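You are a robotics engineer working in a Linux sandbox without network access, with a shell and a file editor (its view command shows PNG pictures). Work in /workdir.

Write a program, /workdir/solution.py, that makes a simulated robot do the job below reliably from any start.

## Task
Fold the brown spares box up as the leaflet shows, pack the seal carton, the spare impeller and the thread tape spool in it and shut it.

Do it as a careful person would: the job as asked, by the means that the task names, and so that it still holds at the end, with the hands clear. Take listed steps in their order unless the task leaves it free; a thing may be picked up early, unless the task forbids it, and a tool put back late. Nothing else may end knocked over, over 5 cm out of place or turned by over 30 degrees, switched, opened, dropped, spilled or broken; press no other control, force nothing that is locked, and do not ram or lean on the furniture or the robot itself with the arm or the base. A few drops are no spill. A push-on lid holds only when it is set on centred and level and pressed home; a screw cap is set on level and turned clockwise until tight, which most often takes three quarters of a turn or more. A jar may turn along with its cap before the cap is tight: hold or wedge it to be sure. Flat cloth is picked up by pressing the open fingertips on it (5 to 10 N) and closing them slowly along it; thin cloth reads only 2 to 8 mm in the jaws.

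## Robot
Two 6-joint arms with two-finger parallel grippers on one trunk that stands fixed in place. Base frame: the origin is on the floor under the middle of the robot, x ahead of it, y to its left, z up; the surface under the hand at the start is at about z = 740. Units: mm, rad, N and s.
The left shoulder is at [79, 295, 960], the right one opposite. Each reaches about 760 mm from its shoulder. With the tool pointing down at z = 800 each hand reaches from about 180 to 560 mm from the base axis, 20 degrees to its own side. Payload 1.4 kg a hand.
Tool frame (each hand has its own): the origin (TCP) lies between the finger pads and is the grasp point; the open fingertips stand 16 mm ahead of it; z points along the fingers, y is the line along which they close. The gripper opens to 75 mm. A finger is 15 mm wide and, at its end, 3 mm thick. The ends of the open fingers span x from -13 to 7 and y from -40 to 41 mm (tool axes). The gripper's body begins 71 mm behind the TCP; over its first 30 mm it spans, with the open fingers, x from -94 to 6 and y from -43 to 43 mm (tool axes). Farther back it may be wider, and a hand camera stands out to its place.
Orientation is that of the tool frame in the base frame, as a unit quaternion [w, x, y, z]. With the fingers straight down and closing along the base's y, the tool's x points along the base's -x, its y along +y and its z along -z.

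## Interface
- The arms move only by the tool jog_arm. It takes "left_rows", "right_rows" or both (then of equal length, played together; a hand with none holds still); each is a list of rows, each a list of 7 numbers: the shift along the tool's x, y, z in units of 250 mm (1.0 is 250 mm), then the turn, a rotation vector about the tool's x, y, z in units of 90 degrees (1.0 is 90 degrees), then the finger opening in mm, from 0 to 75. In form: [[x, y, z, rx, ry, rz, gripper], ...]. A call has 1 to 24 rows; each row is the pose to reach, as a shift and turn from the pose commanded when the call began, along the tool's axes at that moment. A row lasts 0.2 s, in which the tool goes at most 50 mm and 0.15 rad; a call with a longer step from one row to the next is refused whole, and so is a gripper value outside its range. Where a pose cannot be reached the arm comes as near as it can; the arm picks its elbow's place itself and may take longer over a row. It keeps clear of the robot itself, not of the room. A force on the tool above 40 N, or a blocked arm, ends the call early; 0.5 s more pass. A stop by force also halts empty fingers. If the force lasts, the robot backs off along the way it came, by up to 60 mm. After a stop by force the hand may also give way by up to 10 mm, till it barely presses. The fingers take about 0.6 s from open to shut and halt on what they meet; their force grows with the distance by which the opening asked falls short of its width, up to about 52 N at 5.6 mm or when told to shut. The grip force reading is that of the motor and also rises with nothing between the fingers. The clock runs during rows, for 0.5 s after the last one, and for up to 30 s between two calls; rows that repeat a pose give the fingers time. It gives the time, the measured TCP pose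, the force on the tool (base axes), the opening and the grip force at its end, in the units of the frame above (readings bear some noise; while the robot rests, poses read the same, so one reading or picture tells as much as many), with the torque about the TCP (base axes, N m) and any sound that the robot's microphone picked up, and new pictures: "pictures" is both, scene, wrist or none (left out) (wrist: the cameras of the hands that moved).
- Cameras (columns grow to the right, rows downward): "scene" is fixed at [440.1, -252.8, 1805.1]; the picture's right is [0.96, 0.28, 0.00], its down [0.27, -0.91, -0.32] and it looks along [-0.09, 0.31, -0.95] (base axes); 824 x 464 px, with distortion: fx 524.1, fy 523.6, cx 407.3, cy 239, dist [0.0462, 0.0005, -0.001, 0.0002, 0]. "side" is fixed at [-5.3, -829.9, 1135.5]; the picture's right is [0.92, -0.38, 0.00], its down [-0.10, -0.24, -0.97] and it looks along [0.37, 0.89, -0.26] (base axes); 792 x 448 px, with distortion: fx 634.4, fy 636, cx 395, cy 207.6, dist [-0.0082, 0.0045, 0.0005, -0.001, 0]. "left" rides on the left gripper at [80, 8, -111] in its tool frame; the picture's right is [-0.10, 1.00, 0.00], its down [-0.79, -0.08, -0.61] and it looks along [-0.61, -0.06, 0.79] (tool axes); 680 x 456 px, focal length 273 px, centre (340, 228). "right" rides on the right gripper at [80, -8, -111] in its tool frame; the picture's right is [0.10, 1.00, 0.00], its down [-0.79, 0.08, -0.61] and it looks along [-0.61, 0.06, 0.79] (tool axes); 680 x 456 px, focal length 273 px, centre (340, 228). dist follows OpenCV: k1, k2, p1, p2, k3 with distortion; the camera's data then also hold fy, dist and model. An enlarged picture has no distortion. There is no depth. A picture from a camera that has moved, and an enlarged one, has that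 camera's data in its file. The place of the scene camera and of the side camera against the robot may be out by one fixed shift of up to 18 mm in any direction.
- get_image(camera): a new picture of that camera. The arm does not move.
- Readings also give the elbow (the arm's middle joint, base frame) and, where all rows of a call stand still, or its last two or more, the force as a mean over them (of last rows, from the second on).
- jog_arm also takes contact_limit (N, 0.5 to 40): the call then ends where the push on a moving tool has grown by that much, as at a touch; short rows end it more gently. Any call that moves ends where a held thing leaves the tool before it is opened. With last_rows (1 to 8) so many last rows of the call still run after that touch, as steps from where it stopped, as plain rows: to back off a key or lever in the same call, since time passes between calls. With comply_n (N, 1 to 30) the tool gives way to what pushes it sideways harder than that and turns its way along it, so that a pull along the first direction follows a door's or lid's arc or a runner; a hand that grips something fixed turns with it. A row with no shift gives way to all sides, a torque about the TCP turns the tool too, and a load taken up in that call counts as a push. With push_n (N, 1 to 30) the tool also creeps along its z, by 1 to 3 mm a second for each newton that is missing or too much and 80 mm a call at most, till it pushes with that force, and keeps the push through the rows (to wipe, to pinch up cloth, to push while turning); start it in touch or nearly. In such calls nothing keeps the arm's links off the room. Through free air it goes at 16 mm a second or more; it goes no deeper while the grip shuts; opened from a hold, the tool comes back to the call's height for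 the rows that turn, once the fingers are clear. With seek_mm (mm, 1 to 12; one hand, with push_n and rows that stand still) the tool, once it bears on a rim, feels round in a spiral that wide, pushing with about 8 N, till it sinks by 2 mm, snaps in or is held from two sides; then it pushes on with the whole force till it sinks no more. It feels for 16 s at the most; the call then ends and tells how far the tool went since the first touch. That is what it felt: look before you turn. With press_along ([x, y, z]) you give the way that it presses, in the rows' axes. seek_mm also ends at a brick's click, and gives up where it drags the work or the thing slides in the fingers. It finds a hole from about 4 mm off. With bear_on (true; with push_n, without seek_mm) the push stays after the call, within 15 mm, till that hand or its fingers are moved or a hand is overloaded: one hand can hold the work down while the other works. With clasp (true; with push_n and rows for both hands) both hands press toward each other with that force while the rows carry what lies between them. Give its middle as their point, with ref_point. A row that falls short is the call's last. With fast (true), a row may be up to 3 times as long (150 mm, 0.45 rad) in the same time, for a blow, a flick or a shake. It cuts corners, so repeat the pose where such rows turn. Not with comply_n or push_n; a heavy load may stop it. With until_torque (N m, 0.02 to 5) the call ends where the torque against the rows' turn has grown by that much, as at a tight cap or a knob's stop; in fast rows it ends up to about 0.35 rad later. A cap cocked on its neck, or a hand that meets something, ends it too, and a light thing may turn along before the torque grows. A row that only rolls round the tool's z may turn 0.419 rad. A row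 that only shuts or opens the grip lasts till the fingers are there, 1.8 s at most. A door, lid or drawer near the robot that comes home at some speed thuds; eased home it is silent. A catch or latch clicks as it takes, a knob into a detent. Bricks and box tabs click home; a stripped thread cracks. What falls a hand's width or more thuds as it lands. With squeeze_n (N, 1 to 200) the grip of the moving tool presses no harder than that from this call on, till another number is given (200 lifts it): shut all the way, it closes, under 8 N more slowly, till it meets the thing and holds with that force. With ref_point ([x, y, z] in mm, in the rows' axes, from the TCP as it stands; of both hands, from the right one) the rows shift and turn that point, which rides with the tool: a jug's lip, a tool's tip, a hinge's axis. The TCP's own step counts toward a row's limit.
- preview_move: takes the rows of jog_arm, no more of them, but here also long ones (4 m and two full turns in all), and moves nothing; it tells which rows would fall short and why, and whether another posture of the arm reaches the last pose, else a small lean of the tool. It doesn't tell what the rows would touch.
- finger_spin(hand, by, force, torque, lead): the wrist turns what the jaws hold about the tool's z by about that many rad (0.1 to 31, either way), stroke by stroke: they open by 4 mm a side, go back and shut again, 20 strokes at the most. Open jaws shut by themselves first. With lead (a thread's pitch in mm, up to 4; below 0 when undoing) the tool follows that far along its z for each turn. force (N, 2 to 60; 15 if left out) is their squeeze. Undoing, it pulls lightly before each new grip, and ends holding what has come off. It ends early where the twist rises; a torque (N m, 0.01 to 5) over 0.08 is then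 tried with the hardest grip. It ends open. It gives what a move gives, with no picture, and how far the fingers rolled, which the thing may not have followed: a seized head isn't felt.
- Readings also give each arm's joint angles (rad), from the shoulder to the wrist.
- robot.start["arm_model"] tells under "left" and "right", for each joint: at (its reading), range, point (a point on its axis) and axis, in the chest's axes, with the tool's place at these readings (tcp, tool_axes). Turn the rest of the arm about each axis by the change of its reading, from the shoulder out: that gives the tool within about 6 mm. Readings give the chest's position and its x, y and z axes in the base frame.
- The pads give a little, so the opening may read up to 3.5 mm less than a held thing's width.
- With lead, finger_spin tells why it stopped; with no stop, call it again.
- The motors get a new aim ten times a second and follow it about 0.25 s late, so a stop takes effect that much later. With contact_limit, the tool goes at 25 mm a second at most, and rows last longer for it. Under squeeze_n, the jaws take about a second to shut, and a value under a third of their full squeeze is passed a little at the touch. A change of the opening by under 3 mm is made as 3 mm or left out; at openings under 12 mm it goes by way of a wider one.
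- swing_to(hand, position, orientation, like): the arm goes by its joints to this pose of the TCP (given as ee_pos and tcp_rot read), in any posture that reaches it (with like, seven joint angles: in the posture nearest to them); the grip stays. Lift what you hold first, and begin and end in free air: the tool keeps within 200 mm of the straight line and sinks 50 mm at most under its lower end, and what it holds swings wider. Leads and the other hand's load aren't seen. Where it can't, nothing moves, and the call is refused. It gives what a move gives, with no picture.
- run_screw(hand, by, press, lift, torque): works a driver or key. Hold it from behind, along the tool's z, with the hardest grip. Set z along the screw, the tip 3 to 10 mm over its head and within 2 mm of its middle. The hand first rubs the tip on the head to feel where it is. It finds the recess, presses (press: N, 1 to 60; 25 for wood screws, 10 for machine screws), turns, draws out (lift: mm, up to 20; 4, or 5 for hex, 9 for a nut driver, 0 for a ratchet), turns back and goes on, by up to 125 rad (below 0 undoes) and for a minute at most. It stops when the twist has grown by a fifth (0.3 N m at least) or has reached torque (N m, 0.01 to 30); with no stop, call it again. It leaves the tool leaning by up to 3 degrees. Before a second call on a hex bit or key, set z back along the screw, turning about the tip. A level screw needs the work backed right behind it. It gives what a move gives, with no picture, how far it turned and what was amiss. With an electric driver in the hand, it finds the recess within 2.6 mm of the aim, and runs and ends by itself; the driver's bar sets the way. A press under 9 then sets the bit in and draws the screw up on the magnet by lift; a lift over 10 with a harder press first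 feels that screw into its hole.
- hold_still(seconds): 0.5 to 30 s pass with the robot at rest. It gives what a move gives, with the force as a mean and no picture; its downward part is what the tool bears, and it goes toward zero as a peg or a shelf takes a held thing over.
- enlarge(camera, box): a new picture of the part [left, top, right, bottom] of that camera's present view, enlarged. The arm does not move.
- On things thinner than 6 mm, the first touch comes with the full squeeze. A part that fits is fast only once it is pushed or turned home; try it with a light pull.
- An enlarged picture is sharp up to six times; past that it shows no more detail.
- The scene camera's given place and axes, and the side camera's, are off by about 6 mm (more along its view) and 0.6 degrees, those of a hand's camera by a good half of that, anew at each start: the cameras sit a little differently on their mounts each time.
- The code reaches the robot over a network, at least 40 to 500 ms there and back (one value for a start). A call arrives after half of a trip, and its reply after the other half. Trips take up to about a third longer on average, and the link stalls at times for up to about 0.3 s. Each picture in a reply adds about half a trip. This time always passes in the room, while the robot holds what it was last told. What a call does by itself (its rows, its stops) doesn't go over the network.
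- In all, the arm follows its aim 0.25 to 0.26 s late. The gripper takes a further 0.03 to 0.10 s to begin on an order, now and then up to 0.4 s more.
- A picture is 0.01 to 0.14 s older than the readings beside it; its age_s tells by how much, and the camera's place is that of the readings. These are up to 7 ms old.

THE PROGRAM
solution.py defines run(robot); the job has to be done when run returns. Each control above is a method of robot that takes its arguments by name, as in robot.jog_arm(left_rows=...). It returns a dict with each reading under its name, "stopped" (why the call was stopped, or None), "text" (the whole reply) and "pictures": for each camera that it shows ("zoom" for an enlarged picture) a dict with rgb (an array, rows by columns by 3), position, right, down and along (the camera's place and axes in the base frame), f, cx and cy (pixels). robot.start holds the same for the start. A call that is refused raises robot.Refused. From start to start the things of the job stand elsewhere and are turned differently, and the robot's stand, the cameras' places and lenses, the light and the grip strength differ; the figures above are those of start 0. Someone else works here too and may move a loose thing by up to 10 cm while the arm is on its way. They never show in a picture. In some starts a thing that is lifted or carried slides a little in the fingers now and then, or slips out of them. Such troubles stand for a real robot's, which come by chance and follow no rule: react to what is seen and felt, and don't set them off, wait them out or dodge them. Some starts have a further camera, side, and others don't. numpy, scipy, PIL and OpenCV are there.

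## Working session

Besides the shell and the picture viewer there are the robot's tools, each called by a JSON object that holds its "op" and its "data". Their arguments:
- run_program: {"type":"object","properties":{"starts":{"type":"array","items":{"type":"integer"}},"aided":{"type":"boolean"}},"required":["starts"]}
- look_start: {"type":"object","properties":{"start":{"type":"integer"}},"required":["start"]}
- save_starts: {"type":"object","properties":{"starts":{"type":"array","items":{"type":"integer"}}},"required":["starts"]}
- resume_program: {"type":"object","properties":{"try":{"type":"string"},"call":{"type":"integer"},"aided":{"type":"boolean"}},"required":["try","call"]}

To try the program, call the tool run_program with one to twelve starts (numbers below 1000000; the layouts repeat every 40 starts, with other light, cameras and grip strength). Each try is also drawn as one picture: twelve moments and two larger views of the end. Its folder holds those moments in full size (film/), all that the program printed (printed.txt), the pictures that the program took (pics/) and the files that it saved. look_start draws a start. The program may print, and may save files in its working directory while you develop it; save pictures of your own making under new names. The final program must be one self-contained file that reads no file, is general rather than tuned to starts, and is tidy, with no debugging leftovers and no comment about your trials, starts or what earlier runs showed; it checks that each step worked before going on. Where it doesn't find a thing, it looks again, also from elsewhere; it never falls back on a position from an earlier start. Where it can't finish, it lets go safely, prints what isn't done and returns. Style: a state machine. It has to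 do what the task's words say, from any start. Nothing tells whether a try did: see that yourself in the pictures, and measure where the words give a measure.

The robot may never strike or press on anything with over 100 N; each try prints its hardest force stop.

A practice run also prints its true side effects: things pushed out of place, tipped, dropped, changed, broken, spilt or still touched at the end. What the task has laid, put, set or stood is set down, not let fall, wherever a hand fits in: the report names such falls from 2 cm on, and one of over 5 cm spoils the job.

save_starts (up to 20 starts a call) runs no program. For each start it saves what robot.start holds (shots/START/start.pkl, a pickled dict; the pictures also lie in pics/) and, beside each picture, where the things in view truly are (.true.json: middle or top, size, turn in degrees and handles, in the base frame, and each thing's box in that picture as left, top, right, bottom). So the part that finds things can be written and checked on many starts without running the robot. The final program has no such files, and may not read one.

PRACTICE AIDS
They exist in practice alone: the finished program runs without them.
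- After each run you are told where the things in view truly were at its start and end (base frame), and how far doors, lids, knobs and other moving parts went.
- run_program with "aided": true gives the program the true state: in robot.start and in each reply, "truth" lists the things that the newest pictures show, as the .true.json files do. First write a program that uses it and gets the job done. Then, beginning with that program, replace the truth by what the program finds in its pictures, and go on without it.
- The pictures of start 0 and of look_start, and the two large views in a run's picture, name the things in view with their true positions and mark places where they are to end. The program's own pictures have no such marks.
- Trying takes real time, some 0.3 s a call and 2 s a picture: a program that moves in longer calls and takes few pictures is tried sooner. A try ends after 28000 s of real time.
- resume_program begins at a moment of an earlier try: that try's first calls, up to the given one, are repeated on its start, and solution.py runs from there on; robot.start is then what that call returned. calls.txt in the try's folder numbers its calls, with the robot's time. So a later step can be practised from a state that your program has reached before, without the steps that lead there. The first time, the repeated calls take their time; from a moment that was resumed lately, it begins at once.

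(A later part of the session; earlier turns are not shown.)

```bash
cd /workdir && sed -n 1,470p core.py
```

```text
import re
from contextlib import suppress
from itertools import product

import cv2
import numpy as np
from scipy.ndimage import map_coordinates
from scipy.spatial import cKDTree
from scipy.spatial.transform import Rotation

HANDS = ('left', 'right')
BENCH = 740.0
SHELF_FRONT, SHELF_END, SHELF_BOTTOM, SHELF_TOP = 158, 420, 815, 869        # of the robot's trunk
X, Y, Z = np.eye(3)
rad = np.radians
deg = np.degrees  # dev


class Trouble(Exception):
    """A step did not go as planned."""


# ---------------------------------------------------------------- geometry

def unit(v):
    return np.asarray(v, float) / np.linalg.norm(v)


def turn(axis, angle):
    """Rotation about a unit axis by an angle in radians."""
    x, y, z = axis
    c, s = np.cos(angle), np.sin(angle)
    k = 1 - c
    return np.array([[c + x * x * k, x * y * k - z * s, x * z * k + y * s],
                     [y * x * k + z * s, c + y * y * k, y * z * k - x * s],
                     [z * x * k - y * s, z * y * k + x * s, c + z * z * k]])


def exp_rot(v):
    angle = np.linalg.norm(v)
    return turn(v / angle, angle) if angle > 1e-12 else np.eye(3)


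def log_rot(R):
    return cv2.Rodrigues(R)[0].ravel() if np.trace(R) < 2.999 else np.array(
        [R[2, 1] - R[1, 2], R[0, 2] - R[2, 0], R[1, 0] - R[0, 1]]) / 2


def from_quat(q):
    return Rotation.from_quat([*q[1:], q[0]]).as_matrix()


def upright(camera_side, lean=0.0):
    """Fingers down, the hand camera toward camera_side, the hand leaning that way by lean degrees."""
    x = unit(camera_side)
    return turn(np.cross(Z, x), rad(lean)) @ np.array([x, np.cross(x, Z), -Z]).T


def fill(outline, step):
    """Points that cover a polygon and its edges."""
    P = np.array(outline, 'f4')
    grid = np.mgrid[P[:, 0].min():P[:, 0].max():step, P[:, 1].min():P[:, 1].max():step].reshape(2, -1).T
    inside = [p for p in grid if cv2.pointPolygonTest(P, (float(p[0]), float(p[1])), False) > 0]
    rim = [a + (b - a) * t for a, b in zip(P, np.roll(P, -1, 0))
           for t in np.linspace(0, 1, int(np.linalg.norm(b - a) / step) + 2)[1:]]
    return np.array(inside + rim, float)


def shell(low, high, step=10):
    """Points on the faces of a cuboid."""
    axes = [np.linspace(a, b, int((b - a) / step) + 2) for a, b in zip(low, high)]
    grid = np.stack(np.meshgrid(*axes), -1).reshape(-1, 3)
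    return grid[((grid == low) | (grid == high)).any(1)]


def outline_of(points, step=None):
    """The points that stand out when seen from above; with a step, the outermost one of each strip."""
    if step is None:
        return points[cv2.convexHull(points[:, :2].astype('f4'), returnPoints=False).ravel()]
    strips = [(points[points[:, 1 - k] // step == strip], k) for k in (0, 1) for strip in np.unique(points[:, 1 - k] // step)]
    return np.array([strip[end(strip[:, k])] for strip, k in strips for end in (np.argmin, np.argmax)])


# ---------------------------------------------------------------- the box
# Box frame: u to the right, v toward the lid, w up from the bench under the middle of the base.

def both_halves(half):
    return half + [(-u, v) for u, v in half[::-1]]


def flipped(outline, su, sv=1):
    return [(su * u, sv * v) for u, v in outline]


SIDE = [(86.5, -63), (141.2, -63), (141.2, 63), (86.5, 63)]
EAR = [(89.5, 63), (139, 63), (139, 103), (129, 122.5), (89.5, 122.5)]
WING = [(82, 127.5), (92, 129.8), (99.2, 134.8), (110.3, 146.7), (128, 178.3), (128, 218.4), (82, 236.4)]
PANELS = {  # name: parent, a point of the crease, direction away from the crease, outline when flat
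    'base': (None, (0, 66.5), (0, -1), both_halves([(86.5, -66.5), (86.5, 66.5)])),
    'R': ('base', (86.5, 0), (1, 0), SIDE),
    'L': ('base', (-86.5, 0), (-1, 0), flipped(SIDE, -1)),
    'RB': ('R', (115, 63), (0, 1), EAR),
    'RF': ('R', (115, -63), (0, -1), flipped(EAR, 1, -1)),
    'LB': ('L', (-115, 63), (0, 1), flipped(EAR, -1)),
    'LF': ('L', (-115, -63), (0, -1), flipped(EAR, -1, -1)),
    'F': ('base', (0, -66.5), (0, -1), both_halves([(86.5, -66.5), (86.5, -121.5)])),
    'T': ('F', (0, -121.5), (0, -1), both_halves([(84, -121.5), (82, -128.4)])),
    'I': ('T', (0, -128.4), (0, -1),
          both_halves([(82.5, -128.4), (80, -181), (66, -181), (66, -184), (29, -184), (29, -181)])),
    'B': ('base', (0, 66.5), (0, 1), both_halves([(86, 66.5), (86, 121.6)])),
    'lid': ('B', (0, 121.6), (0, 1), both_halves([(82, 121.6), (82, 244.5)])),
    'flap': ('lid', (0, 244.5), (0, 1), both_halves([(75.8, 244.5), (64.3, 290.6)])),
    'RW': ('lid', (82, 198), (1, 0), WING),
    'LW': ('lid', (-82, 198), (-1, 0), flipped(WING, -1)),
}
NAMES = list(PANELS)
CARD = 3.0


def panel_poses(angles):
    """Rotation and shift of every panel in the box frame for crease angles in degrees; the base's angle tips the box."""
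    poses = {}
    for name, (parent, point, out, _) in PANELS.items():
        R = turn((out[1], -out[0], 0), rad(angles.get(name, 0)))
        point = np.array([*point, CARD / 2])
        R0, t0 = poses.get(parent, (np.eye(3), np.zeros(3)))
        poses[name] = R0 @ R, R0 @ (point - R @ point) + t0
    return poses


def rim_samples(outline, step=5):
    """Points along an outline with their outward normals."""
    P = np.array(outline, float)
    Q = np.roll(P, -1, 0)
    sense = np.sign(np.sum(P[:, 0] * Q[:, 1] - P[:, 1] * Q[:, 0]))
    rows = []
    for a, b in zip(P, Q):
        length = np.linalg.norm(b - a)
        d = (b - a) / length
        if length > 6:
            rows += [[*(a + d * t), sense * d[1], -sense * d[0]]
                     for t in np.linspace(3, length - 3, int(length / step) + 1)]
    return rows


def panel_map():
    """Which panel covers each millimetre of the flat blank."""
    labels = np.zeros((600, 600), 'u1')
    for i, name in enumerate(NAMES):
        cv2.fillPoly(labels, [np.round((np.array(PANELS[name][3]) + 300) * 8).astype('i4')], i + 1, shift=3)
    return labels


RIM = np.array([[i, *row] for i, name in enumerate(NAMES) for row in rim_samples(PANELS[name][3])])
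FACES = {name: np.insert(fill(PANELS[name][3], 5), 2, CARD / 2, axis=1) for name in NAMES}
LABELS = panel_map()


def panel_points(angles, names=NAMES):
    return np.vstack([FACES[name] @ R.T + t for name, (R, t) in panel_poses(angles).items() if name in names])


def first_hit(poses, eye, rays):
    """Index of the first panel that each ray meets, or -1; all in the box frame."""
    depth, which = np.full(len(rays), np.inf), np.full(len(rays), -1)
    for i, (R, t) in enumerate(poses.values()):
        e, d = R.T @ (eye - t), rays @ R
        ends = np.clip((np.array([[0], [CARD]]) - e[2]) / (d[:, 2] + 1e-12), 0, 6)
        s = np.linspace(*ends, 7)
        cell = np.clip(e[:2] + s[..., None] * d[:, :2] + 300.5, 0, 599).astype(int)
        s = np.where((LABELS[cell[..., 1], cell[..., 0]] == i + 1) & (ends[0] != ends[1]), s, np.inf).min(0)
        which[s < depth], depth = i, np.minimum(s, depth)
    return which


# ---------------------------------------------------------------- the arms

TIP = 16.0                                                    # the fingertips ahead of the TCP
STIFFNESS = np.array([80, 80, 80, 10, 10, 10.])               # N m / rad
FRICTION = np.array([4.3, 10.4, 7.9, 7.4, 7, 6.7]) * 1e-3     # rad that a moving joint trails
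BACKLASH = np.array([2.5, 0.8, 0, 0, 0, 0]) * 1e-3            # rad that a link trails its motor
FLEX = np.array([1.2, 1.8, 0.8, 4, 4, 4]) * 1e-3              # rad / N m between motor and link
JOINTS = [0, 1, 3, 4, 5, 6]
LINKS = (34, 36, 30, 38)                                      # radii of the links from the wrist to the upper arm
KEPT_CLEAR = (44, 64, 60, 60)                                 # and what the robot keeps clear round them

FINGER = fill([(6, 16), (-5, 16), (-47, -27), (-67, -39), (-95, -47), (-95, -54), (6, -54)], 6)
FINGER_THICKNESS = np.interp(-FINGER[:, 1], [-16, 10, 53], [2, 7, 23])
HAND_BODY = np.vstack([
    shell([-95, -42, -85], [8, 42, -54], 14), shell([75, -22, -133], [103, 22, -103], 14),
    shell([-20, -8, -128], [75, 8, -114], 16),
    [(-43 + 30 * np.cos(a), 30 * np.sin(a), z) for a in np.arange(0, 6.2, .52) for z in range(-150, -84, 16)]])
BALL = np.array([[np.sqrt(1 - z * z) * np.cos(2.4 * i), np.sqrt(1 - z * z) * np.sin(2.4 * i), z]
                 for i, z in enumerate(np.linspace(-.96, .96, 24))])


def other(hand):
    return HANDS[hand == 'left']


def hand_points(gap):
    """The hand's surface in the tool frame."""
    fingers = [np.c_[FINGER[:, 0], side * (gap / 2 + k * FINGER_THICKNESS), FINGER[:, 1]]
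               for side in (-1, 1) for k in (0, 1)]
    return np.vstack(fingers + [HAND_BODY])


def trunk_distance(points):
    """How far points lie from the robot's trunk and its shelf."""
    x, z = points[..., 0], points[..., 2]
    shelf = np.hypot(np.maximum(x - SHELF_FRONT, 0), z - np.clip(z, SHELF_BOTTOM, SHELF_TOP))
    return np.minimum(shelf, np.where(z < SHELF_BOTTOM + 5, x - 70, 99))


class Chain:
    """Kinematics of one arm."""

    def __init__(self, start, hand):
        model, chest = start['arm_model'][hand], np.array(start['chest position'])
        self.q0 = np.array(model['at'])[JOINTS]
        self.low, self.high = np.array(model['range'])[JOINTS].T
        self.points = np.array(model['point'])[JOINTS] + chest
        self.axes = [unit(a) for a in np.array(model['axis'])[JOINTS]]
        self.p0 = np.array(model['tcp']) + chest
        self.R0 = Rotation.from_matrix(np.array(model['tool_axes']).T).as_matrix()
        p, _, points, axes = self.links(np.array([0, 0, 0, 0, np.pi / 2, 0]))      # the arm stretched straight up
        self.foot, self.sign = points[0], np.sign(axes[0, 2])
        self.shoulder, self.upper, self.fore = np.diff(points[:4, 2] + 1j * points[:4, 0])
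        self.wrist_length = points[4, 2] - points[3, 2]
        self.hand_length = np.array([p[0] - points[5, 0], 0, p[2] + TIP - points[4, 2]])

    def links(self, q):
        """The TCP's place and orientation, and the joints' places and axes."""
        R, t, points, axes = np.eye(3), np.zeros(3), [], []
        for point, axis, angle in zip(self.points, self.axes, q - self.q0):
            points.append(R @ point + t)
            axes.append(R @ axis)
            R = R @ turn(axis, angle)
            t = points[-1] - R @ point
        return R @ self.p0 + t, R @ self.R0, np.array(points), np.array(axes)

    def tip(self, q):
        p, R = self.links(q)[:2]
        return p + TIP * R[:, 2], R

    def inverse(self, tip, R, offsets=0):
        """Joint angles that put the fingertips there, and how far they stay from their limits; takes stacks, too."""
        x, z = R[..., 0], R[..., 2]
        wrist = tip - R @ self.hand_length - self.foot
        heading = np.arctan2(wrist[..., 1], wrist[..., 0])
        ahead = np.stack([np.cos(heading), np.sin(heading), 0 * heading], -1)
        normal = np.cross(Z, ahead)
        pitch = np.arctan2((z * ahead).sum(-1), z[..., 2]) % (2 * np.pi)
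        fifth = np.cross(normal, z)
        roll = np.arctan2((x * np.cross(z, fifth)).sum(-1), (x * fifth).sum(-1))
        end = wrist[..., 2] + 1j * (wrist * ahead).sum(-1) - self.shoulder - self.wrist_length * np.exp(1j * pitch)
        upper, fore = abs(self.upper), abs(self.fore)
        cosine = (abs(end) ** 2 - upper ** 2 - fore ** 2) / (2 * upper * fore)
        elbow = np.arccos(np.clip(cosine, -1, 1)) - np.angle(self.fore / self.upper)
        lift = np.angle(end / (self.upper + self.fore * np.exp(1j * elbow)))
        side = np.arcsin(np.clip((z * normal).sum(-1), -1, 1))
        q = np.stack([self.sign * heading, lift, elbow, pitch - lift - elbow,
                      np.pi / 2 - self.sign * side, self.sign * roll], -1)
        room = np.minimum(q - offsets - self.low, self.high - q + offsets) * [1.5, 1.5, 1.5, 1.5, 1.5, 2.5]
        return q, np.minimum(room.min(-1), 2 * (0.995 - abs(cosine)))

    def solve(self, tip, R, margin=0.0, offsets=0):
        q, room = self.inverse(tip, R, offsets)
        return q if room > margin else None

    def torques(self, q, force, at):
        """Joint torques of gravity, and those that make the point `at` push with `force`."""
        p, R, points, axes = self.links(q)
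        centres = np.vstack([(points[1:5] + points[2:6]) / 2, p + R @ [-30, 0, -100]])
        weights = 9.81 * np.array([1.4, 1.0, .45, .4, .9])
        gravity = [0] + [-np.cross(axes[j], weights[j - 1:] @ (centres[j - 1:] - points[j]))[2] for j in range(1, 6)]
        return np.array(gravity) / 1000, np.cross(axes, at - points) @ force / 1000

    def surface(self, q, gap, radii=LINKS[:3]):
        """Points on the hand and on the links behind it."""
        p, R, points, _ = self.links(q)
        out = [hand_points(gap) @ R.T + p]
        for a, b, radius in zip(points[::-1], points[-2::-1], radii):
            out += [a + (b - a) * t + radius * BALL for t in np.linspace(0, 1, int(np.linalg.norm(b - a) / 30) + 2)]
        return np.vstack(out)


class Arm:
    """What one arm was last told and what it reads."""

    def __init__(self, start, hand):
        self.hand, self.chain = hand, Chain(start, hand)
        self.sense = np.zeros(6)        # the way in which each joint last moved
        self.trim = np.zeros(6)         # what it was found to stay short of its command, beyond its friction
        self.eased = 1                  # the share of the force asked for that its joints bear
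        self.load = None                # points on the part that it carries, in the tool frame
        self.read(start)
        self.rest()

    def read(self, reply):
        self.q = np.array(reply[self.hand + '_joint angles'])[JOINTS]
        self.pose = np.array(reply[self.hand + '_ee_pos']), from_quat(reply[self.hand + '_tcp_rot'])
        self.gap = reply[self.hand + '_finger_gap']
        self.squeeze = reply[self.hand + '_gripper_force']  # dev
        self.felt = np.array(reply[self.hand + '_wrist_force'])
        self.moment = np.array(reply[self.hand + '_moment'])

    def rest(self):
        """The command is about the pose that was read, as at the start and after a stop."""
        self.command, self.exact, self.grip = self.pose, False, self.gap if self.load is None else 0
        self.aim, self.force = None, np.zeros(3)

    def bend(self, q, force, at):
        """What the links turn beyond their motors, and what the motors give way to the force."""
        gravity, load = self.chain.torques(q, force, at)
        return FLEX * (gravity - [0, 8, -5, -1, 0, 0] - load) - BACKLASH * self.sense, load / STIFFNESS


# ---------------------------------------------------------------- pictures

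class View:
    """One picture with its camera's data."""

    BY_SHELF = 2    # in the map of what is hidden; all else that hides is 1

    def __init__(self, picture, camera):
        self.camera, self.rgb = camera, picture['rgb']
        axes = np.array([picture['right'], picture['down'], picture['along']], float)
        self.axes, self.place = Rotation.from_matrix(axes).as_matrix(), np.array(picture['position'], float)
        self.focal = np.array([picture['f'], picture.get('fy', picture['f'])])
        self.centre = np.array([picture['cx'], picture['cy']]) - 0.5
        self.lens = picture.get('dist')
        smooth = cv2.GaussianBlur(self.rgb.astype('f4'), (0, 0), 0.8)
        smooth *= self.white_balance(smooth)
        self.brown = smooth[..., 0] - smooth[..., 2]
        tint = np.log(smooth + 6)
        self.red, self.light, self.blue = tint[..., 0] - tint[..., 1], tint[..., 1], tint[..., 2] - tint[..., 1]
        self.card = np.where(self.red < .45, np.clip((self.red - self.blue - .26) / .08, -1, 1), -1)
        self.hidden = np.zeros(self.rgb.shape[:2], 'u1')

    def white_balance(self, rgb):
        """The gains that make the gripper, or in the scene picture the trunk's shelf, as grey as they are."""
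        height, width = rgb.shape[:2]
        grey = rgb[int(.78 * height):int(.95 * height), int(.35 * width):int(.65 * width)].reshape(-1, 3)
        if self.camera not in HANDS:
            shelf = np.mgrid[0:130:4, -300:300:4, SHELF_TOP:SHELF_TOP + 1].reshape(3, -1).T
            u, v = self.pixels(shelf, self.place, self.axes).astype(int).T
            shown = (u >= 0) & (u < width) & (v >= 0) & (v < height)
            grey = rgb[v[shown], u[shown]]
        return np.median((grey[:, 1:2] + 1) / (grey + 1), 0) * (1.01, 1, 1.015) if len(grey) > 100 else 1

    def pixels(self, points, place, axes):
        d = (points - place) @ axes.T
        ab = d[..., :2] / np.maximum(d[..., 2:], 1)
        if self.lens is not None:
            k, r2, a, b = self.lens, (ab ** 2).sum(-1, keepdims=True), ab[..., :1], ab[..., 1:]
            ab = ab * (1 + k[0] * r2 + k[1] * r2 * r2) + np.concatenate(
                [2 * k[2] * a * b + k[3] * (r2 + 2 * a * a), k[2] * (r2 + 2 * b * b) + 2 * k[3] * a * b], -1)
        return ab * self.focal + self.centre

    def hide(self, points, place, axes, radius):
        """Marks what balls about these points cover."""
        depth = (points - place) @ axes[2]
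        near = depth > 20
        for (u, v), d in zip(self.pixels(points[near], place, axes).clip(-9e3, 9e3), depth[near]):
            cv2.circle(self.hidden, (int(u), int(v)), int(self.focal[0] * radius / d) + 2, 1, -1)

    def hide_hull(self, points, place, axes):
        hull = cv2.convexHull(self.pixels(points, place, axes).clip(-3e3, 3e3).astype('i4'))
        cv2.fillConvexPoly(self.hidden, hull, 1)
        cv2.polylines(self.hidden, [hull], True, 1, 12)

    def hide_shelf(self, place, axes):
        """Marks what the shelf of the robot's trunk covers."""
        pixels = np.moveaxis(np.indices(self.hidden.shape)[::-1], 0, -1)
        for height in (SHELF_BOTTOM, SHELF_TOP):
            if place[2] > height:
                spots = self.on_plane(pixels, height, place, axes)
                self.hidden[(spots[..., 0] < SHELF_FRONT) & (abs(spots[..., 1]) < SHELF_END)] = self.BY_SHELF

    def on_plane(self, pixels, height, place, axes):
        """Where the rays through these pixels meet a level plane."""
        ab = (np.asarray(pixels, float) - self.centre) / self.focal
        if self.lens is not None:
            bulge = self.lens[0] * (ab ** 2).sum(-1, keepdims=True)
            ab = ab / (1 + bulge / (1 + 2 * bulge))
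        rays = ab @ axes[:2] + axes[2]
        return place + rays * (height - place[2]) / np.minimum(rays[..., 2:], -1e-3)

    def match(self, evidence, inside, outside, near, reach, steps, place, axes):
        """The x, y and yaw within reach of `near` at which points inside and outside a thing best suit the evidence."""
        evidence = np.pad(np.where(self.hidden, 0, evidence), 1)
        points, signs = np.vstack([inside, outside]), np.r_[np.ones(len(inside)), -np.ones(len(outside))]
        for step in steps:
            grid = np.meshgrid(*[np.arange(-r, r + 1, step) for r in reach[:2]], 0)
            shifts = np.stack(grid, -1).reshape(-1, 1, 3) + [*near[:2], BENCH]
            yaws, scores = near[2] + np.arange(-reach[2], reach[2] + 1e-3, step / 150), []
            for yaw in yaws:
                pixels = self.pixels(points @ turn(Z, yaw).T + shifts, place, axes)
                u, v = np.clip(pixels + 1.5, 0, np.array(evidence.shape[::-1]) - 1).astype(int).T
                scores.append(signs @ evidence[v, u] / len(signs))
            i, j = np.unravel_index(np.argmax(scores), np.shape(scores))
            near, reach = np.array([*shifts[j, 0, :2], yaws[i]]), (step, step, step / 150)
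        return near

    def seek(self, pixels, normals, reach):
        """How far along each normal the card ends, and how sharply."""
        steps = np.arange(-reach - 2, reach + 3)
        where = (pixels[:, None] + steps[None, :, None] * normals[:, None]).transpose(2, 0, 1)[::-1]
        along = (normals * [1, -1]).T[:, :, None]
        brown = np.mean([map_coordinates(self.brown, where + k * along, order=1, mode='nearest') for k in (-4, -2, 0, 2, 4)], 0)
        fall = brown[:, :-2] - brown[:, 2:]
        fall[map_coordinates(self.hidden, where, order=0, mode='nearest')[:, 1:-1] > 0] = 0
        beyond = np.mean([map_coordinates(self.card, where + k * normals.T[::-1, :, None], order=1, mode='nearest') for k in (3, 5, 7)], 0)
        steps = steps[1:-1]
        best = (fall * np.interp(beyond[:, 1:-1], [0, .9], [1, .2]) * np.exp(-.35 * (steps / reach) ** 2))[:, 1:-1].argmax(1) + 1
        a, b, c = (fall[np.arange(len(fall)), best + k] for k in (-1, 0, 1))
        return steps[best] + np.clip(.5 * (a - c) / np.minimum(a - 2 * b + c, -1e-6), -.5, .5), b

    def card_ends(self, pixels, steps):
        """Whether the tint is that of card one step before each pixel and is not one step beyond."""
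        before, beyond = (map_coordinates(self.card, (pixels + k * steps).T[::-1], order=1, mode='nearest') for k in (-1, 1))
        return (before > .3) & (beyond < -.3)

    def finger_apex(self, near):
        """The end of the dark finger that is expected at this pixel, or None."""
        x, y = int(near[0]) - 25, int(near[1]) - 20
        patch = cv2.GaussianBlur(self.rgb[y:y + 60, x:x + 50].astype('f4'), (0, 0), .6)
        patch = cv2.resize(patch, None, fx=4, fy=4, interpolation=cv2.INTER_CUBIC).max(2)
        dark, bright = np.percentile(patch[-40:], 15), np.percentile(patch[:60], 30)
        mask = cv2.morphologyEx((patch < (dark + bright) / 2).astype('u1'), cv2.MORPH_OPEN, np.ones((7, 7)))
        count, labels, stats, _ = cv2.connectedComponentsWithStats(mask)
        if count < 2 or bright < 1.5 * dark:
            return None
        rows, columns = np.nonzero(labels == 1 + np.argmax(stats[1:, 4]))
        top = rows.min()
        if top < 6:
            return None
        return np.array([x + (columns[rows < top + 8].mean() + .5) / 4 - 1, y + (top + .5) / 4 - 1])


class Belief:
    """A Kalman filter for the joints' offsets, the cameras' mounts, the box's place and its creases' angles."""

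    OFFSET = {'left': slice(0, 6), 'right': slice(6, 12)}
    PLAY = {'left': slice(12, 18), 'right': slice(18, 24)}
    MOUNT = {'left': slice(24, 30), 'right': slice(30, 36), 'scene': slice(36, 42)}
    BOX = slice(42, 45)
    CREASE = {name: 45 + i for i, name in enumerate(NAMES)}
    AT_FIRST = np.r_[rad([1.2, 1.2, 1.2, 2.2, 2, 2.2] * 2), [1e-4] * 12, [3, 3, 4.5, .007, .007, .007] * 2,
                     12, 12, 14, [.011] * 3, 300, 300, 3, [.1] * 15]
    SLACK = np.r_[[.008] * 12, [0] * 12, [1.5, 1.5, 1.5, .004, .004, .004] * 3, 4, 4, .015, 0, [2] * 14]    # for doubt in the model
    CREEP = np.r_[[0] * 46, [.5] * 14]
    APEXES = np.array([[5.7, -39.55, 16.5], [5.7, 39.55, 16.5]])

    def __init__(self):
        self.x, self.P = np.zeros(len(self.AT_FIRST)), np.diag(self.AT_FIRST ** 2)

    def forget(self):
        self.renew(slice(None), 0, self.AT_FIRST)

    def doubt_calibration(self):
        self.P = self.P + np.diag(self.AT_FIRST * (np.arange(len(self.x)) < self.BOX.start) / 2) ** 2

    def renew(self, index, value, spread):
        """Forgets what was known about some entries."""
        self.x[index] = value
        self.P[index, :] = 0
        self.P[:, index] = 0
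        index = np.arange(len(self.x))[index]
```

```bash
cd /workdir && sed -n 470,885p core.py
```

```text
        index = np.arange(len(self.x))[index]
        self.P[index, index] = np.square(spread)

    def expect(self, spread=8, **angles):
        for name, angle in angles.items():
            self.renew(self.CREASE[name], angle, spread)

    def box_nudged(self, shift=6, angle=2):
        self.P[self.BOX, self.BOX] += np.diag([shift, shift, rad(angle)]) ** 2

    def offsets(self, hand, x=None):
        x = self.x if x is None else x
        return x[self.OFFSET[hand]] + x[self.PLAY[hand]]

    def box(self, x=None):
        bx, by, yaw = (self.x if x is None else x)[self.BOX]
        return turn(Z, yaw), np.array([bx, by, BENCH])

    def angles(self, x=None):
        x = self.x if x is None else x
        return {name: x[i] for name, i in self.CREASE.items()}

    def spread(self, name):
        return np.sqrt(self.P[self.CREASE[name], self.CREASE[name]])

    def camera(self, view, x=None):
        """The true place and axes of a view's camera."""
        x = self.x if x is None else x
        mount = x[self.MOUNT[view.camera]]
        if view.camera == 'scene':
            return view.place + mount[:3], view.axes @ exp_rot(mount[3:]).T
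        p, R = view.chain.links(view.q + self.offsets(view.camera, x))[:2]
        return p + R @ (view.mount + mount[:3]), view.mount_axes @ (R @ exp_rot(mount[3:])).T

    def jacobian(self, measure, x, entries):
        base, J = measure(x), None
        for i in entries:
            moved = x.copy()
            step = 1e-3 * np.sqrt(self.P[i, i]) + 1e-7
            moved[i] += step
            J = np.zeros((len(base), len(x))) if J is None else J
            J[:, i] = (measure(moved) - base) / step
        return base, J

    def posterior(self, J, weights, P):
        return np.linalg.solve(np.eye(len(P)) + P @ (J.T * weights) @ J, P)

    def update(self, measure, seen, noise, entries, gate=4):
        """Takes in a measurement unless it is too unlikely."""
        base, J = self.jacobian(measure, self.x, entries)
        error = seen - base
        if error @ np.linalg.solve(J @ self.P @ J.T + noise ** 2 * np.eye(len(error)), error) > gate ** 2:
            return False
        self.P = self.posterior(J, noise ** -2, self.P)
        self.x = self.x + self.P @ J.T @ error / noise ** 2
        return True

    def see_fingers(self, view):
        """The open fingertips show how the camera sits on the hand."""
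        index = self.MOUNT[view.camera]

        def measure(x):
            return view.pixels(self.APEXES, view.mount + x[index][:3], view.mount_axes @ exp_rot(x[index][3:]).T).ravel()

        seen = [view.finger_apex(near) for near in measure(self.x).reshape(2, 2)]
        return all(s is not None for s in seen) and self.update(
            measure, np.ravel(seen), 0.8, range(index.start, index.stop))

    def rim_pixels(self, view, x, panel, points):
        Rb, tb = self.box(x)
        poses = list(panel_poses(self.angles(x)).values())
        R, t = np.array([p[0] for p in poses])[panel], np.array([p[1] for p in poses])[panel]
        return view.pixels((np.einsum('nij,nj->ni', R, points) + t) @ Rb.T + tb, *self.camera(view, x))

    def silhouette(self, view, x):
        """Rim points at which the card should stand against something else, with their picture normals."""
        (Rb, tb), (place, axes), poses = self.box(x), self.camera(view, x), panel_poses(self.angles(x))
        eye, panel = Rb.T @ (place - tb), RIM[:, 0].astype(int)
        R, t = (np.array([p[k] for p in poses.values()])[panel] for k in (0, 1))
        out, up = np.einsum('nij,nj->ni', R[:, :, :2], RIM[:, 3:]), R[:, :, 2]
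        rays = np.einsum('nij,nj->ni', R[:, :, :2], RIM[:, 1:3]) + t + up * CARD / 2 - eye
        face = np.where((rays * out).sum(1) * (rays * up).sum(1) < 0, 1, -1)[:, None]
        points, rays = np.c_[RIM[:, 1:3], (1 + face) * CARD / 2], rays + face * up * CARD / 2
        across, depth = np.cross(rays, np.cross(out, up)), rays @ Rb.T @ axes[2]
        across *= (np.sign((across * (out + face * up)).sum(1)) * np.maximum(depth / view.focal[0], .6)
                   / (np.linalg.norm(across, axis=1) + 1e-9))[:, None]
        pixels, beside = (view.pixels((eye + r) @ Rb.T + tb, place, axes) for r in (rays, rays + across))
        along = view.pixels((eye + rays + np.cross(out, up)) @ Rb.T + tb, place, axes) - pixels
        normals = along[:, ::-1] * [1, -1] / (np.linalg.norm(along, axis=1, keepdims=True) + 1e-9)
        normals *= np.sign((normals * (beside - pixels)).sum(1))[:, None]
        keep = (depth > 30) & (np.linalg.norm(along, axis=1) * depth > .3 * view.focal[0])
        keep &= (pixels > 6).all(1) & (pixels < np.array(view.hidden.shape[::-1]) - 7).all(1)
        keep[keep] = view.hidden[tuple(pixels[keep].astype(int).T[::-1])] == 0
        for k, wanted in ((-2, panel), (2.5, -1), (5, -1)):
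            keep[keep] = first_hit(poses, eye, (rays + k * across)[keep]) == np.broadcast_to(wanted, keep.shape)[keep]
        return panel[keep], points[keep], pixels[keep], normals[keep], view.focal[0] / depth[keep]

    def see_box(self, view, start=None):
        """Fits the card's outline to a picture, from another place if one is given; gives the share that was found."""
        parts = [self.MOUNT[view.camera], self.BOX]
        if view.camera in HANDS:
            parts += [self.OFFSET[view.camera], self.PLAY[view.camera]]
        entries = [i for s in parts for i in range(s.start, s.stop)] + list(self.CREASE.values())
        x, widest, loose = self.x.copy(), None, self.P + np.diag(self.SLACK ** 2)
        x[self.BOX] = x[self.BOX] if start is None else start
        for reach in (40, 25, 14, 8, 5, 3, 3):
            panel, points, pixels, normals, scale = self.silhouette(view, x)
            if len(panel) < 15:
                return 0
            J = self.jacobian(lambda y: (self.rim_pixels(view, y, panel, points) * normals).sum(1), x, entries)[1]
            widest = widest or max(8, 3 * np.sqrt(np.percentile((J @ loose * J).sum(1), 90)))
            reach = int(min(reach, widest))
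            shift, sharp = view.seek(pixels, normals, reach)
            found = sharp > max(5, .3 * np.percentile(sharp, 70))
            noise, seen, guess = np.maximum(max(reach / 5, .6), .4 * scale), shift + J @ (x - self.x), x - self.x
            for width in (4, 2, 1, 1, 1):
                weights = found / (1 + ((seen - J @ guess) / (noise * width)) ** 2) ** 2 / (6 * noise ** 2)
                guess = self.posterior(J, weights, loose) @ J.T @ (weights * seen)
            x = self.x + guess
        left, leeway = seen - J @ guess, np.maximum(2, 1.3 * scale)
        good = found & (np.abs(left) < leeway) | view.card_ends(pixels, normals * (leeway[:, None] + .5))
        view.fit = panel, pixels, good
        P = self.posterior(J, weights, self.P + np.diag((self.SLACK / 12) ** 2))
        change = P @ J.T @ (weights * seen)
        surprise = weights @ (seen * (seen - J @ change) - left ** 2)
        view.far = surprise  # dev
        if good.sum() < 25 or good.mean() < .7 or start is not None and surprise > 30:
            return 0
        self.x, self.P = self.x + change, (P + P.T) / 2
        return good.mean()

    def find_box(self, view, reach=(112, 112, rad(38)), steps=(14, 3)):
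        """Searches a picture for the box within reach of where it was, then fits its outline."""
        (Rb, tb), (place, axes), poses = self.box(), self.camera(view), panel_poses(self.angles())
        eye, ground = Rb.T @ (place - tb), np.insert(np.moveaxis(np.mgrid[-220:221:11., -260:361:11.], 0, -1), 2, 0, -1)
        covered = (first_hit(poses, eye, ground.reshape(-1, 3) - eye) >= 0).reshape(ground.shape[:2])
        outside = ground[(cv2.dilate(covered.astype('u1'), np.ones((3, 3))) > 0) & ~covered]
        inside = panel_points(self.angles())
        best = view.match(view.card, inside[::len(inside) // 170], outside, self.x[self.BOX], reach, steps, place, axes)
        before, found = (self.x.copy(), self.P.copy()), self.see_box(view, best)
        if not found:       # it is not the camera that is off: the box has been moved
            self.renew(self.BOX, best, [8, 8, rad(2.5)])
            found = self.see_box(view)
        if not found:
            self.x, self.P = before
        return found

    def explain(self, views, guesses=({},), enough=.94):
        """Takes the guess of crease angles that best suits some pictures; searches for the box if need be."""
        before, best = (self.x, self.P + np.diag(self.CREEP ** 2)), (0, self.x, self.P)
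        for search, guess in product((False, True), guesses):
            if best[0] > (.86 if search else enough):
                break
            self.x, self.P = before[0].copy(), before[1].copy()
            self.expect(**guess)
            found = np.mean([self.find_box(view) if search and view is views[0] else self.see_box(view) for view in views])
            if found > best[0] + .02:
                best = found, self.x, self.P
        _, self.x, self.P = best
        return best[0]


# ---------------------------------------------------------------- moving and looking

class Rig:
    """Both arms, moved in true coordinates, and the cameras."""

    REST = {'left': (np.array([250, 450, 960.]), upright(-X)), 'right': (np.array([250, -480, 960.]), upright(-X))}
    PART_SQUEEZE = 20
    MOST_GIVE, MOST_LAG = .13, 84       # how far a joint and the tool may be held back before the arm counts as blocked

    def __init__(self, robot):
        self.robot, self.belief = robot, Belief()
        self.arms = {hand: Arm(robot.start, hand) for hand in HANDS}
        self.reply = robot.start
        self.obstacles, self.clicks, self.last_moved = {}, 0, HANDS[0]

    def take(self, reply):
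        self.reply = reply
        self.clicks += reply['text'].partition('heard:')[2].count('click')
        for arm in self.arms.values():
            arm.read(reply)

    def joints(self, hand):
        """The true joint angles."""
        arm = self.arms[hand]
        return arm.q + self.belief.offsets(hand) + arm.bend(arm.q, arm.force, arm.pose[0])[0]

    def tip(self, hand):
        return self.arms[hand].chain.tip(self.joints(hand))

    def solve(self, hand, tip, R, margin=.03):
        return self.arms[hand].chain.solve(tip, R, margin, self.belief.offsets(hand))

    def aim(self, hand):
        """The true joint angles that the arm was last sent to."""
        arm = self.arms[hand]
        return self.joints(hand) if arm.aim is None else arm.aim + self.belief.offsets(hand)

    def view(self, picture, camera):
        view = View(picture, camera)
        if camera in HANDS:
            arm = self.arms[camera]
            view.chain, view.q = arm.chain, self.joints(camera) - self.belief.offsets(camera)
            view.mount, view.mount_axes = arm.pose[1].T @ (view.place - arm.pose[0]), view.axes @ arm.pose[1]
            eye = view.mount + self.belief.x[Belief.MOUNT[camera]][:3], view.mount_axes
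            finger = np.array([(6, 0, 16), (6, 3, 16), (-5, 0, 16), (-47, 0, -27), (-95, 0, -47), (8, 11, -15),
                               (9, 26, -53), (9, 0, -58), (-95, 26, -54), (9, 24, -66)]) + arm.gap / 2 * Y
            for points in (finger, finger * [1, -1, 1], shell([-95, -45, -100], [10, 45, -54], 200)):
                view.hide_hull(points, *eye)
            if arm.load is not None:
                view.hide_hull(arm.load, *eye)
        for hand, arm in self.arms.items():
            if hand != camera:
                view.hide(arm.chain.surface(self.joints(hand), arm.gap, LINKS), *self.belief.camera(view), 14)
        view.hide_shelf(*self.belief.camera(view))
        return view

    def glance(self, hand):
        """A picture from a hand's camera."""
        view = self.view(self.robot.get_image(camera=hand)['pictures'][hand], hand)
        if self.arms[hand].gap > 74:
            self.belief.see_fingers(view)
        self.belief.renew(Belief.PLAY[hand], 0, [.002, .003, .003, .004, .004, .004])
        return view

    def overview(self):
        return self.view(self.robot.get_image(camera='scene')['pictures']['scene'], 'scene')

    def row(self, hand, q, grip, force, at):
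        """The command that brings the links to q while the point `at` pushes with `force`."""
        arm = self.arms[hand]
        aim = q - self.belief.offsets(hand)
        if arm.aim is not None:
            arm.sense = np.clip(arm.sense + (aim - arm.aim) / .003, -1, 1)
        arm.aim, arm.force, arm.grip = aim, force, grip
        give, (p, _, points, axes) = arm.bend(q, force, at)[1], arm.chain.links(q)
        arm.eased = 1 / max(1, np.abs(give).max() / self.MOST_GIVE, np.linalg.norm(give @ np.cross(axes, p - points)) / self.MOST_LAG)
        beyond, give = arm.bend(q, force * arm.eased, at)
        return (*arm.chain.links(aim - beyond + give + FRICTION * arm.sense + arm.trim)[:2], grip)

    def line(self, hand, tip=None, R=None, grip=None, force=None, step=20, rows=1, point=(0, 0, 0)):
        """Rows along a straight line; what is left out stays. `point`, from the tips in the tool's axes, pushes."""
        arm, q = self.arms[hand], self.aim(hand)
        (tip0, R0), grip0, force0 = arm.chain.tip(q), arm.grip, arm.force
        shift = np.zeros(3) if tip is None else tip - tip0
        spin = np.zeros(3) if R is None else log_rot(R @ R0.T)
        more = np.zeros(3) if force is None else force - force0
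        wider = 0 if grip is None else grip - grip0
        count = int(np.ceil(max(rows, np.linalg.norm(shift) / step, np.linalg.norm(spin) / .09, np.linalg.norm(more) / 4)))
        out = []
        for s in np.arange(1, count + 1) / count:
            t, Rs = tip0 + s * shift, exp_rot(s * spin) @ R0
            q = self.solve(hand, t, Rs, -.02)
            if q is None:
                raise Trouble(f'the {hand} hand cannot reach {t.round()}')
            out.append(self.row(hand, q, grip0 + s * wider, force0 + s * more, t + Rs @ point))
        return out

    def play(self, hand, rows, **options):
        """Sends rows to an arm, in steps and calls that are not too long."""
        arm, self.last_moved = self.arms[hand], hand
        while rows:
            steps = []
            for (p0, R0, *_), (p, R, grip) in zip([arm.command] + rows, rows):
                spin = log_rot(R @ R0.T)
                count = int(max(np.linalg.norm(p - p0) / 45, np.linalg.norm(spin) / .135)) + 1
                steps += [(p0 + s * (p - p0), exp_rot(s * spin) @ R0, grip) for s in np.arange(1, count + 1) / count]
            (p0, R0), part, rows = arm.command, steps[:24], steps[24:]
            self.take(self.robot.jog_arm(**options, **{hand + '_rows': [
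                [*map(float, R0.T @ (p - p0) / 250), *map(float, log_rot(R0.T @ R) / rad(90)), float(np.clip(grip, 0, 75))]
                for p, R, grip in part]}))
            arm.command = part[-1][:2]
            stop = self.reply['stopped'] or ('out of reach' if 'out of reach' in self.reply['text'] else '')
            if not stop:
                continue
            second = self.arms[other(hand)]     # a stop sets the commands of both arms to their poses
            wanted, arm.command, second.command = second.command, arm.pose, second.pose
            arm.exact = second.exact = False
            if 'left the tool' not in stop:     # which is also said of card that shifts between the fingers
                arm.rest()
                second.rest()
                raise Trouble(f'a move was stopped: {stop}')
            if second.force.any():
                self.play(second.hand, [(*wanted, second.grip)] * 2)
                self.last_moved = hand
            row = re.search(r'row (\d+)', stop)
            rows = part[min(int(row.group(1)) if row else 24, len(part) - 1):] + rows

    def move(self, hand, *legs, **options):
        """Plays straight legs, each a dict of line()'s arguments."""
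        self.play(hand, [row for leg in legs for row in self.line(hand, **leg)], **options)

    def make_exact(self, hand):
        """Rows count from the last command, which a stop leaves in doubt; a swing on the spot sets it anew."""
        arm = self.arms[hand]
        place, R = arm.command
        with suppress(self.robot.Refused):
            self.take(self.robot.swing_to(hand=hand, position=place.tolist(), like=self.reply[hand + '_joint angles'],
                                          orientation=np.roll(Rotation.from_matrix(R).as_quat(), 1).tolist()))
            arm.exact = not self.reply['stopped']

    def settle(self, hand, tolerance=1.0):
        """Makes up for the joints' friction until a hand in free air is where it was sent."""
        arm, q = self.arms[hand], self.aim(hand)
        tip, _ = arm.chain.tip(q)
        _, _, points, axes = arm.chain.links(q)
        levers = np.linalg.norm(np.cross(axes, tip - points), axis=1)
        for _ in range(6):
            if np.linalg.norm(self.tip(hand)[0] - tip) < tolerance:
                break
            error = q - self.joints(hand)
            error[np.abs(error) * levers < .35 * tolerance] = 0
            sense = np.where(error, np.sign(error), arm.sense)
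            arm.trim = np.clip(arm.trim + error - .15 * FRICTION * (sense - arm.sense), -.025, .025)
            arm.sense = sense
            self.play(hand, [self.row(hand, q, arm.grip, arm.force, tip)] * 2)

    def touch_down(self, hand):
        """Lowers a hand in steps until the bench bears it."""
        arm, heights = self.arms[hand], [np.inf, self.tip(hand)[0][2]]
        for _ in range(9):
            self.shift(hand, -4 * Z)
            heights.append(self.tip(hand)[0][2])
            if heights[-3] - heights[-1] < 2.5 or heights[-2] - heights[-1] < 1.5 and arm.felt[2] > 3:
                break

    def shift(self, hand, *moves):
        """Moves a hand slowly on from where it was last sent."""
        tips = self.arms[hand].chain.tip(self.aim(hand))[0] + np.cumsum(moves, 0)
        self.move(hand, *(dict(tip=tip, step=3) for tip in tips), dict())

    def surroundings(self, hand):
        """Trees of all that a hand has to keep clear of: the things, and the other arm."""
        arm, (R, t) = self.arms[other(hand)], self.belief.box()
        return (cKDTree(np.vstack([panel_points(self.belief.angles()) @ R.T + t, *self.obstacles.values()])),
                cKDTree(arm.chain.surface(self.aim(other(hand)), arm.gap, KEPT_CLEAR)))

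    def clearance(self, hand, q, gap, trees, bench=True):
        arm = self.arms[hand]
        points, wider = (arm.chain.surface(q, gap, radii) for radii in (LINKS[:3], KEPT_CLEAR))
        if arm.load is not None:
            p, R = arm.chain.links(q)[:2]
            points = np.vstack([points, arm.load @ R.T + p])
        room = [tree.query(p, distance_upper_bound=40)[0].min() for tree, p in zip(trees, (points, wider))]
        room.append(trunk_distance(points).min())
        if room[-1] < 50:       # the robot goes by its readings when it keeps clear of itself
            room.append(trunk_distance(arm.chain.surface(q - self.belief.offsets(hand), gap)).min() - 3)
        return min(*room, points[:, 2].min() - BENCH if bench else 40, 40)

    def travel(self, hand, tip, R, grip):
        """Takes a hand through free air to a pose."""
        arm = self.arms[hand]
        if not arm.exact:
            self.make_exact(hand)
        start, goal = self.aim(hand), arm.chain.solve(tip, R)
        if goal is None:
            raise Trouble(f'the {hand} hand cannot reach {tip.round()}')
        trees, gap, arm.trim = self.surroundings(hand), max(grip, arm.gap), np.zeros(6)
        ends = [(arm.chain.tip(q)[0], self.clearance(hand, q, gap, trees)) for q in (start, goal)]

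        def steps(a, b, size):
            return np.linspace(a, b, int(np.abs(b - a).max() / size) + 2)[1:]

        def free(a, b, margin):
            for q in steps(a, b, .05):
                here = arm.chain.tip(q)[0]
                wanted = min([margin] + [room - 2 + margin / 150 * np.linalg.norm(here - end) for end, room in ends])
                if self.clearance(hand, q, gap, trees) < wanted:
                    return False
            return True

        def raised(q, by):
            t, Rq = arm.chain.tip(q)
            for way in (Z, unit(Z - Rq[:, 2]), -Rq[:, 2]):
                up = self.solve(hand, t + by * way, Rq)
                if up is not None:
                    return up
            return q - by / 400 * np.array([0, 1, 0, 0, 0, 0])

        routes = [[]] + [[raised(start, a), raised(goal, b)] for a, b in ((40, 40), (90, 40), (40, 90), (100, 100), (170, 170))]
        random, offsets = np.random.default_rng(0), self.belief.offsets(hand)
        routes += [[r[0], raised((r[0] + r[1]) / 2, 60) + random.normal(0, .25, 6), r[1]] for r in routes[1:] * 8]
        for margin, via in [(25, via) for via in routes[:14]] + [(margin, via) for margin in (16, 9) for via in routes]:
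            route = [start] + [np.clip(q - offsets, arm.chain.low + .04, arm.chain.high - .04) + offsets for q in via] + [goal]
            if all(free(a, b, margin) for a, b in zip(route, route[1:])):
                path = [q for a, b in zip(route, route[1:]) for q in steps(a, b, .055)]
                return self.play(hand, [self.row(hand, q, grip, np.zeros(3), tip) for q in path + [goal]],
                                 squeeze_n=200 if arm.load is None else self.PART_SQUEEZE)
        raise Trouble(f'the {hand} hand finds no free way to {tip.round()}')

    def park(self, hand):
        tip, R = self.REST[hand]
        if np.linalg.norm(self.tip(hand)[0] - tip) > 40:
            self.travel(hand, tip, R, 75)

    def dwell(self, seconds):
        self.take(self.robot.hold_still(seconds=seconds))

    def back_off(self, hand):
        """Sets down what a hand carries, lets go and draws the fingers out."""
        arm = self.arms[hand]
        if arm.load is not None and arm.gap > 15:
            with suppress(Trouble):
                self.move(hand, dict(tip=self.tip(hand)[0] * [1, 1, 0] + (BENCH + 5) * Z, step=5), contact_limit=8)
        arm.load, arm.aim = None, None
        tip, R = self.tip(hand)
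        if tip[2] > BENCH + 200:
            return
        with suppress(Trouble):
            self.move(hand, dict(force=0 * Z, rows=2), dict(grip=min(arm.gap + (26 if arm.gap < 36 else 10), 75), rows=4), squeeze_n=200)
        away = unit((tip - self.tip(other(hand))[0]) * [1, 1, 0])
        for aside, way in product((0, .4, 1), (-R[:, 2], unit(Z - R[:, 2]), Z)):
            if self.solve(hand, tip + 60 * (way + aside * away), R) is not None:
                with suppress(Trouble):
                    return self.move(hand, dict(tip=tip + 60 * (way + aside * away), step=8))
```

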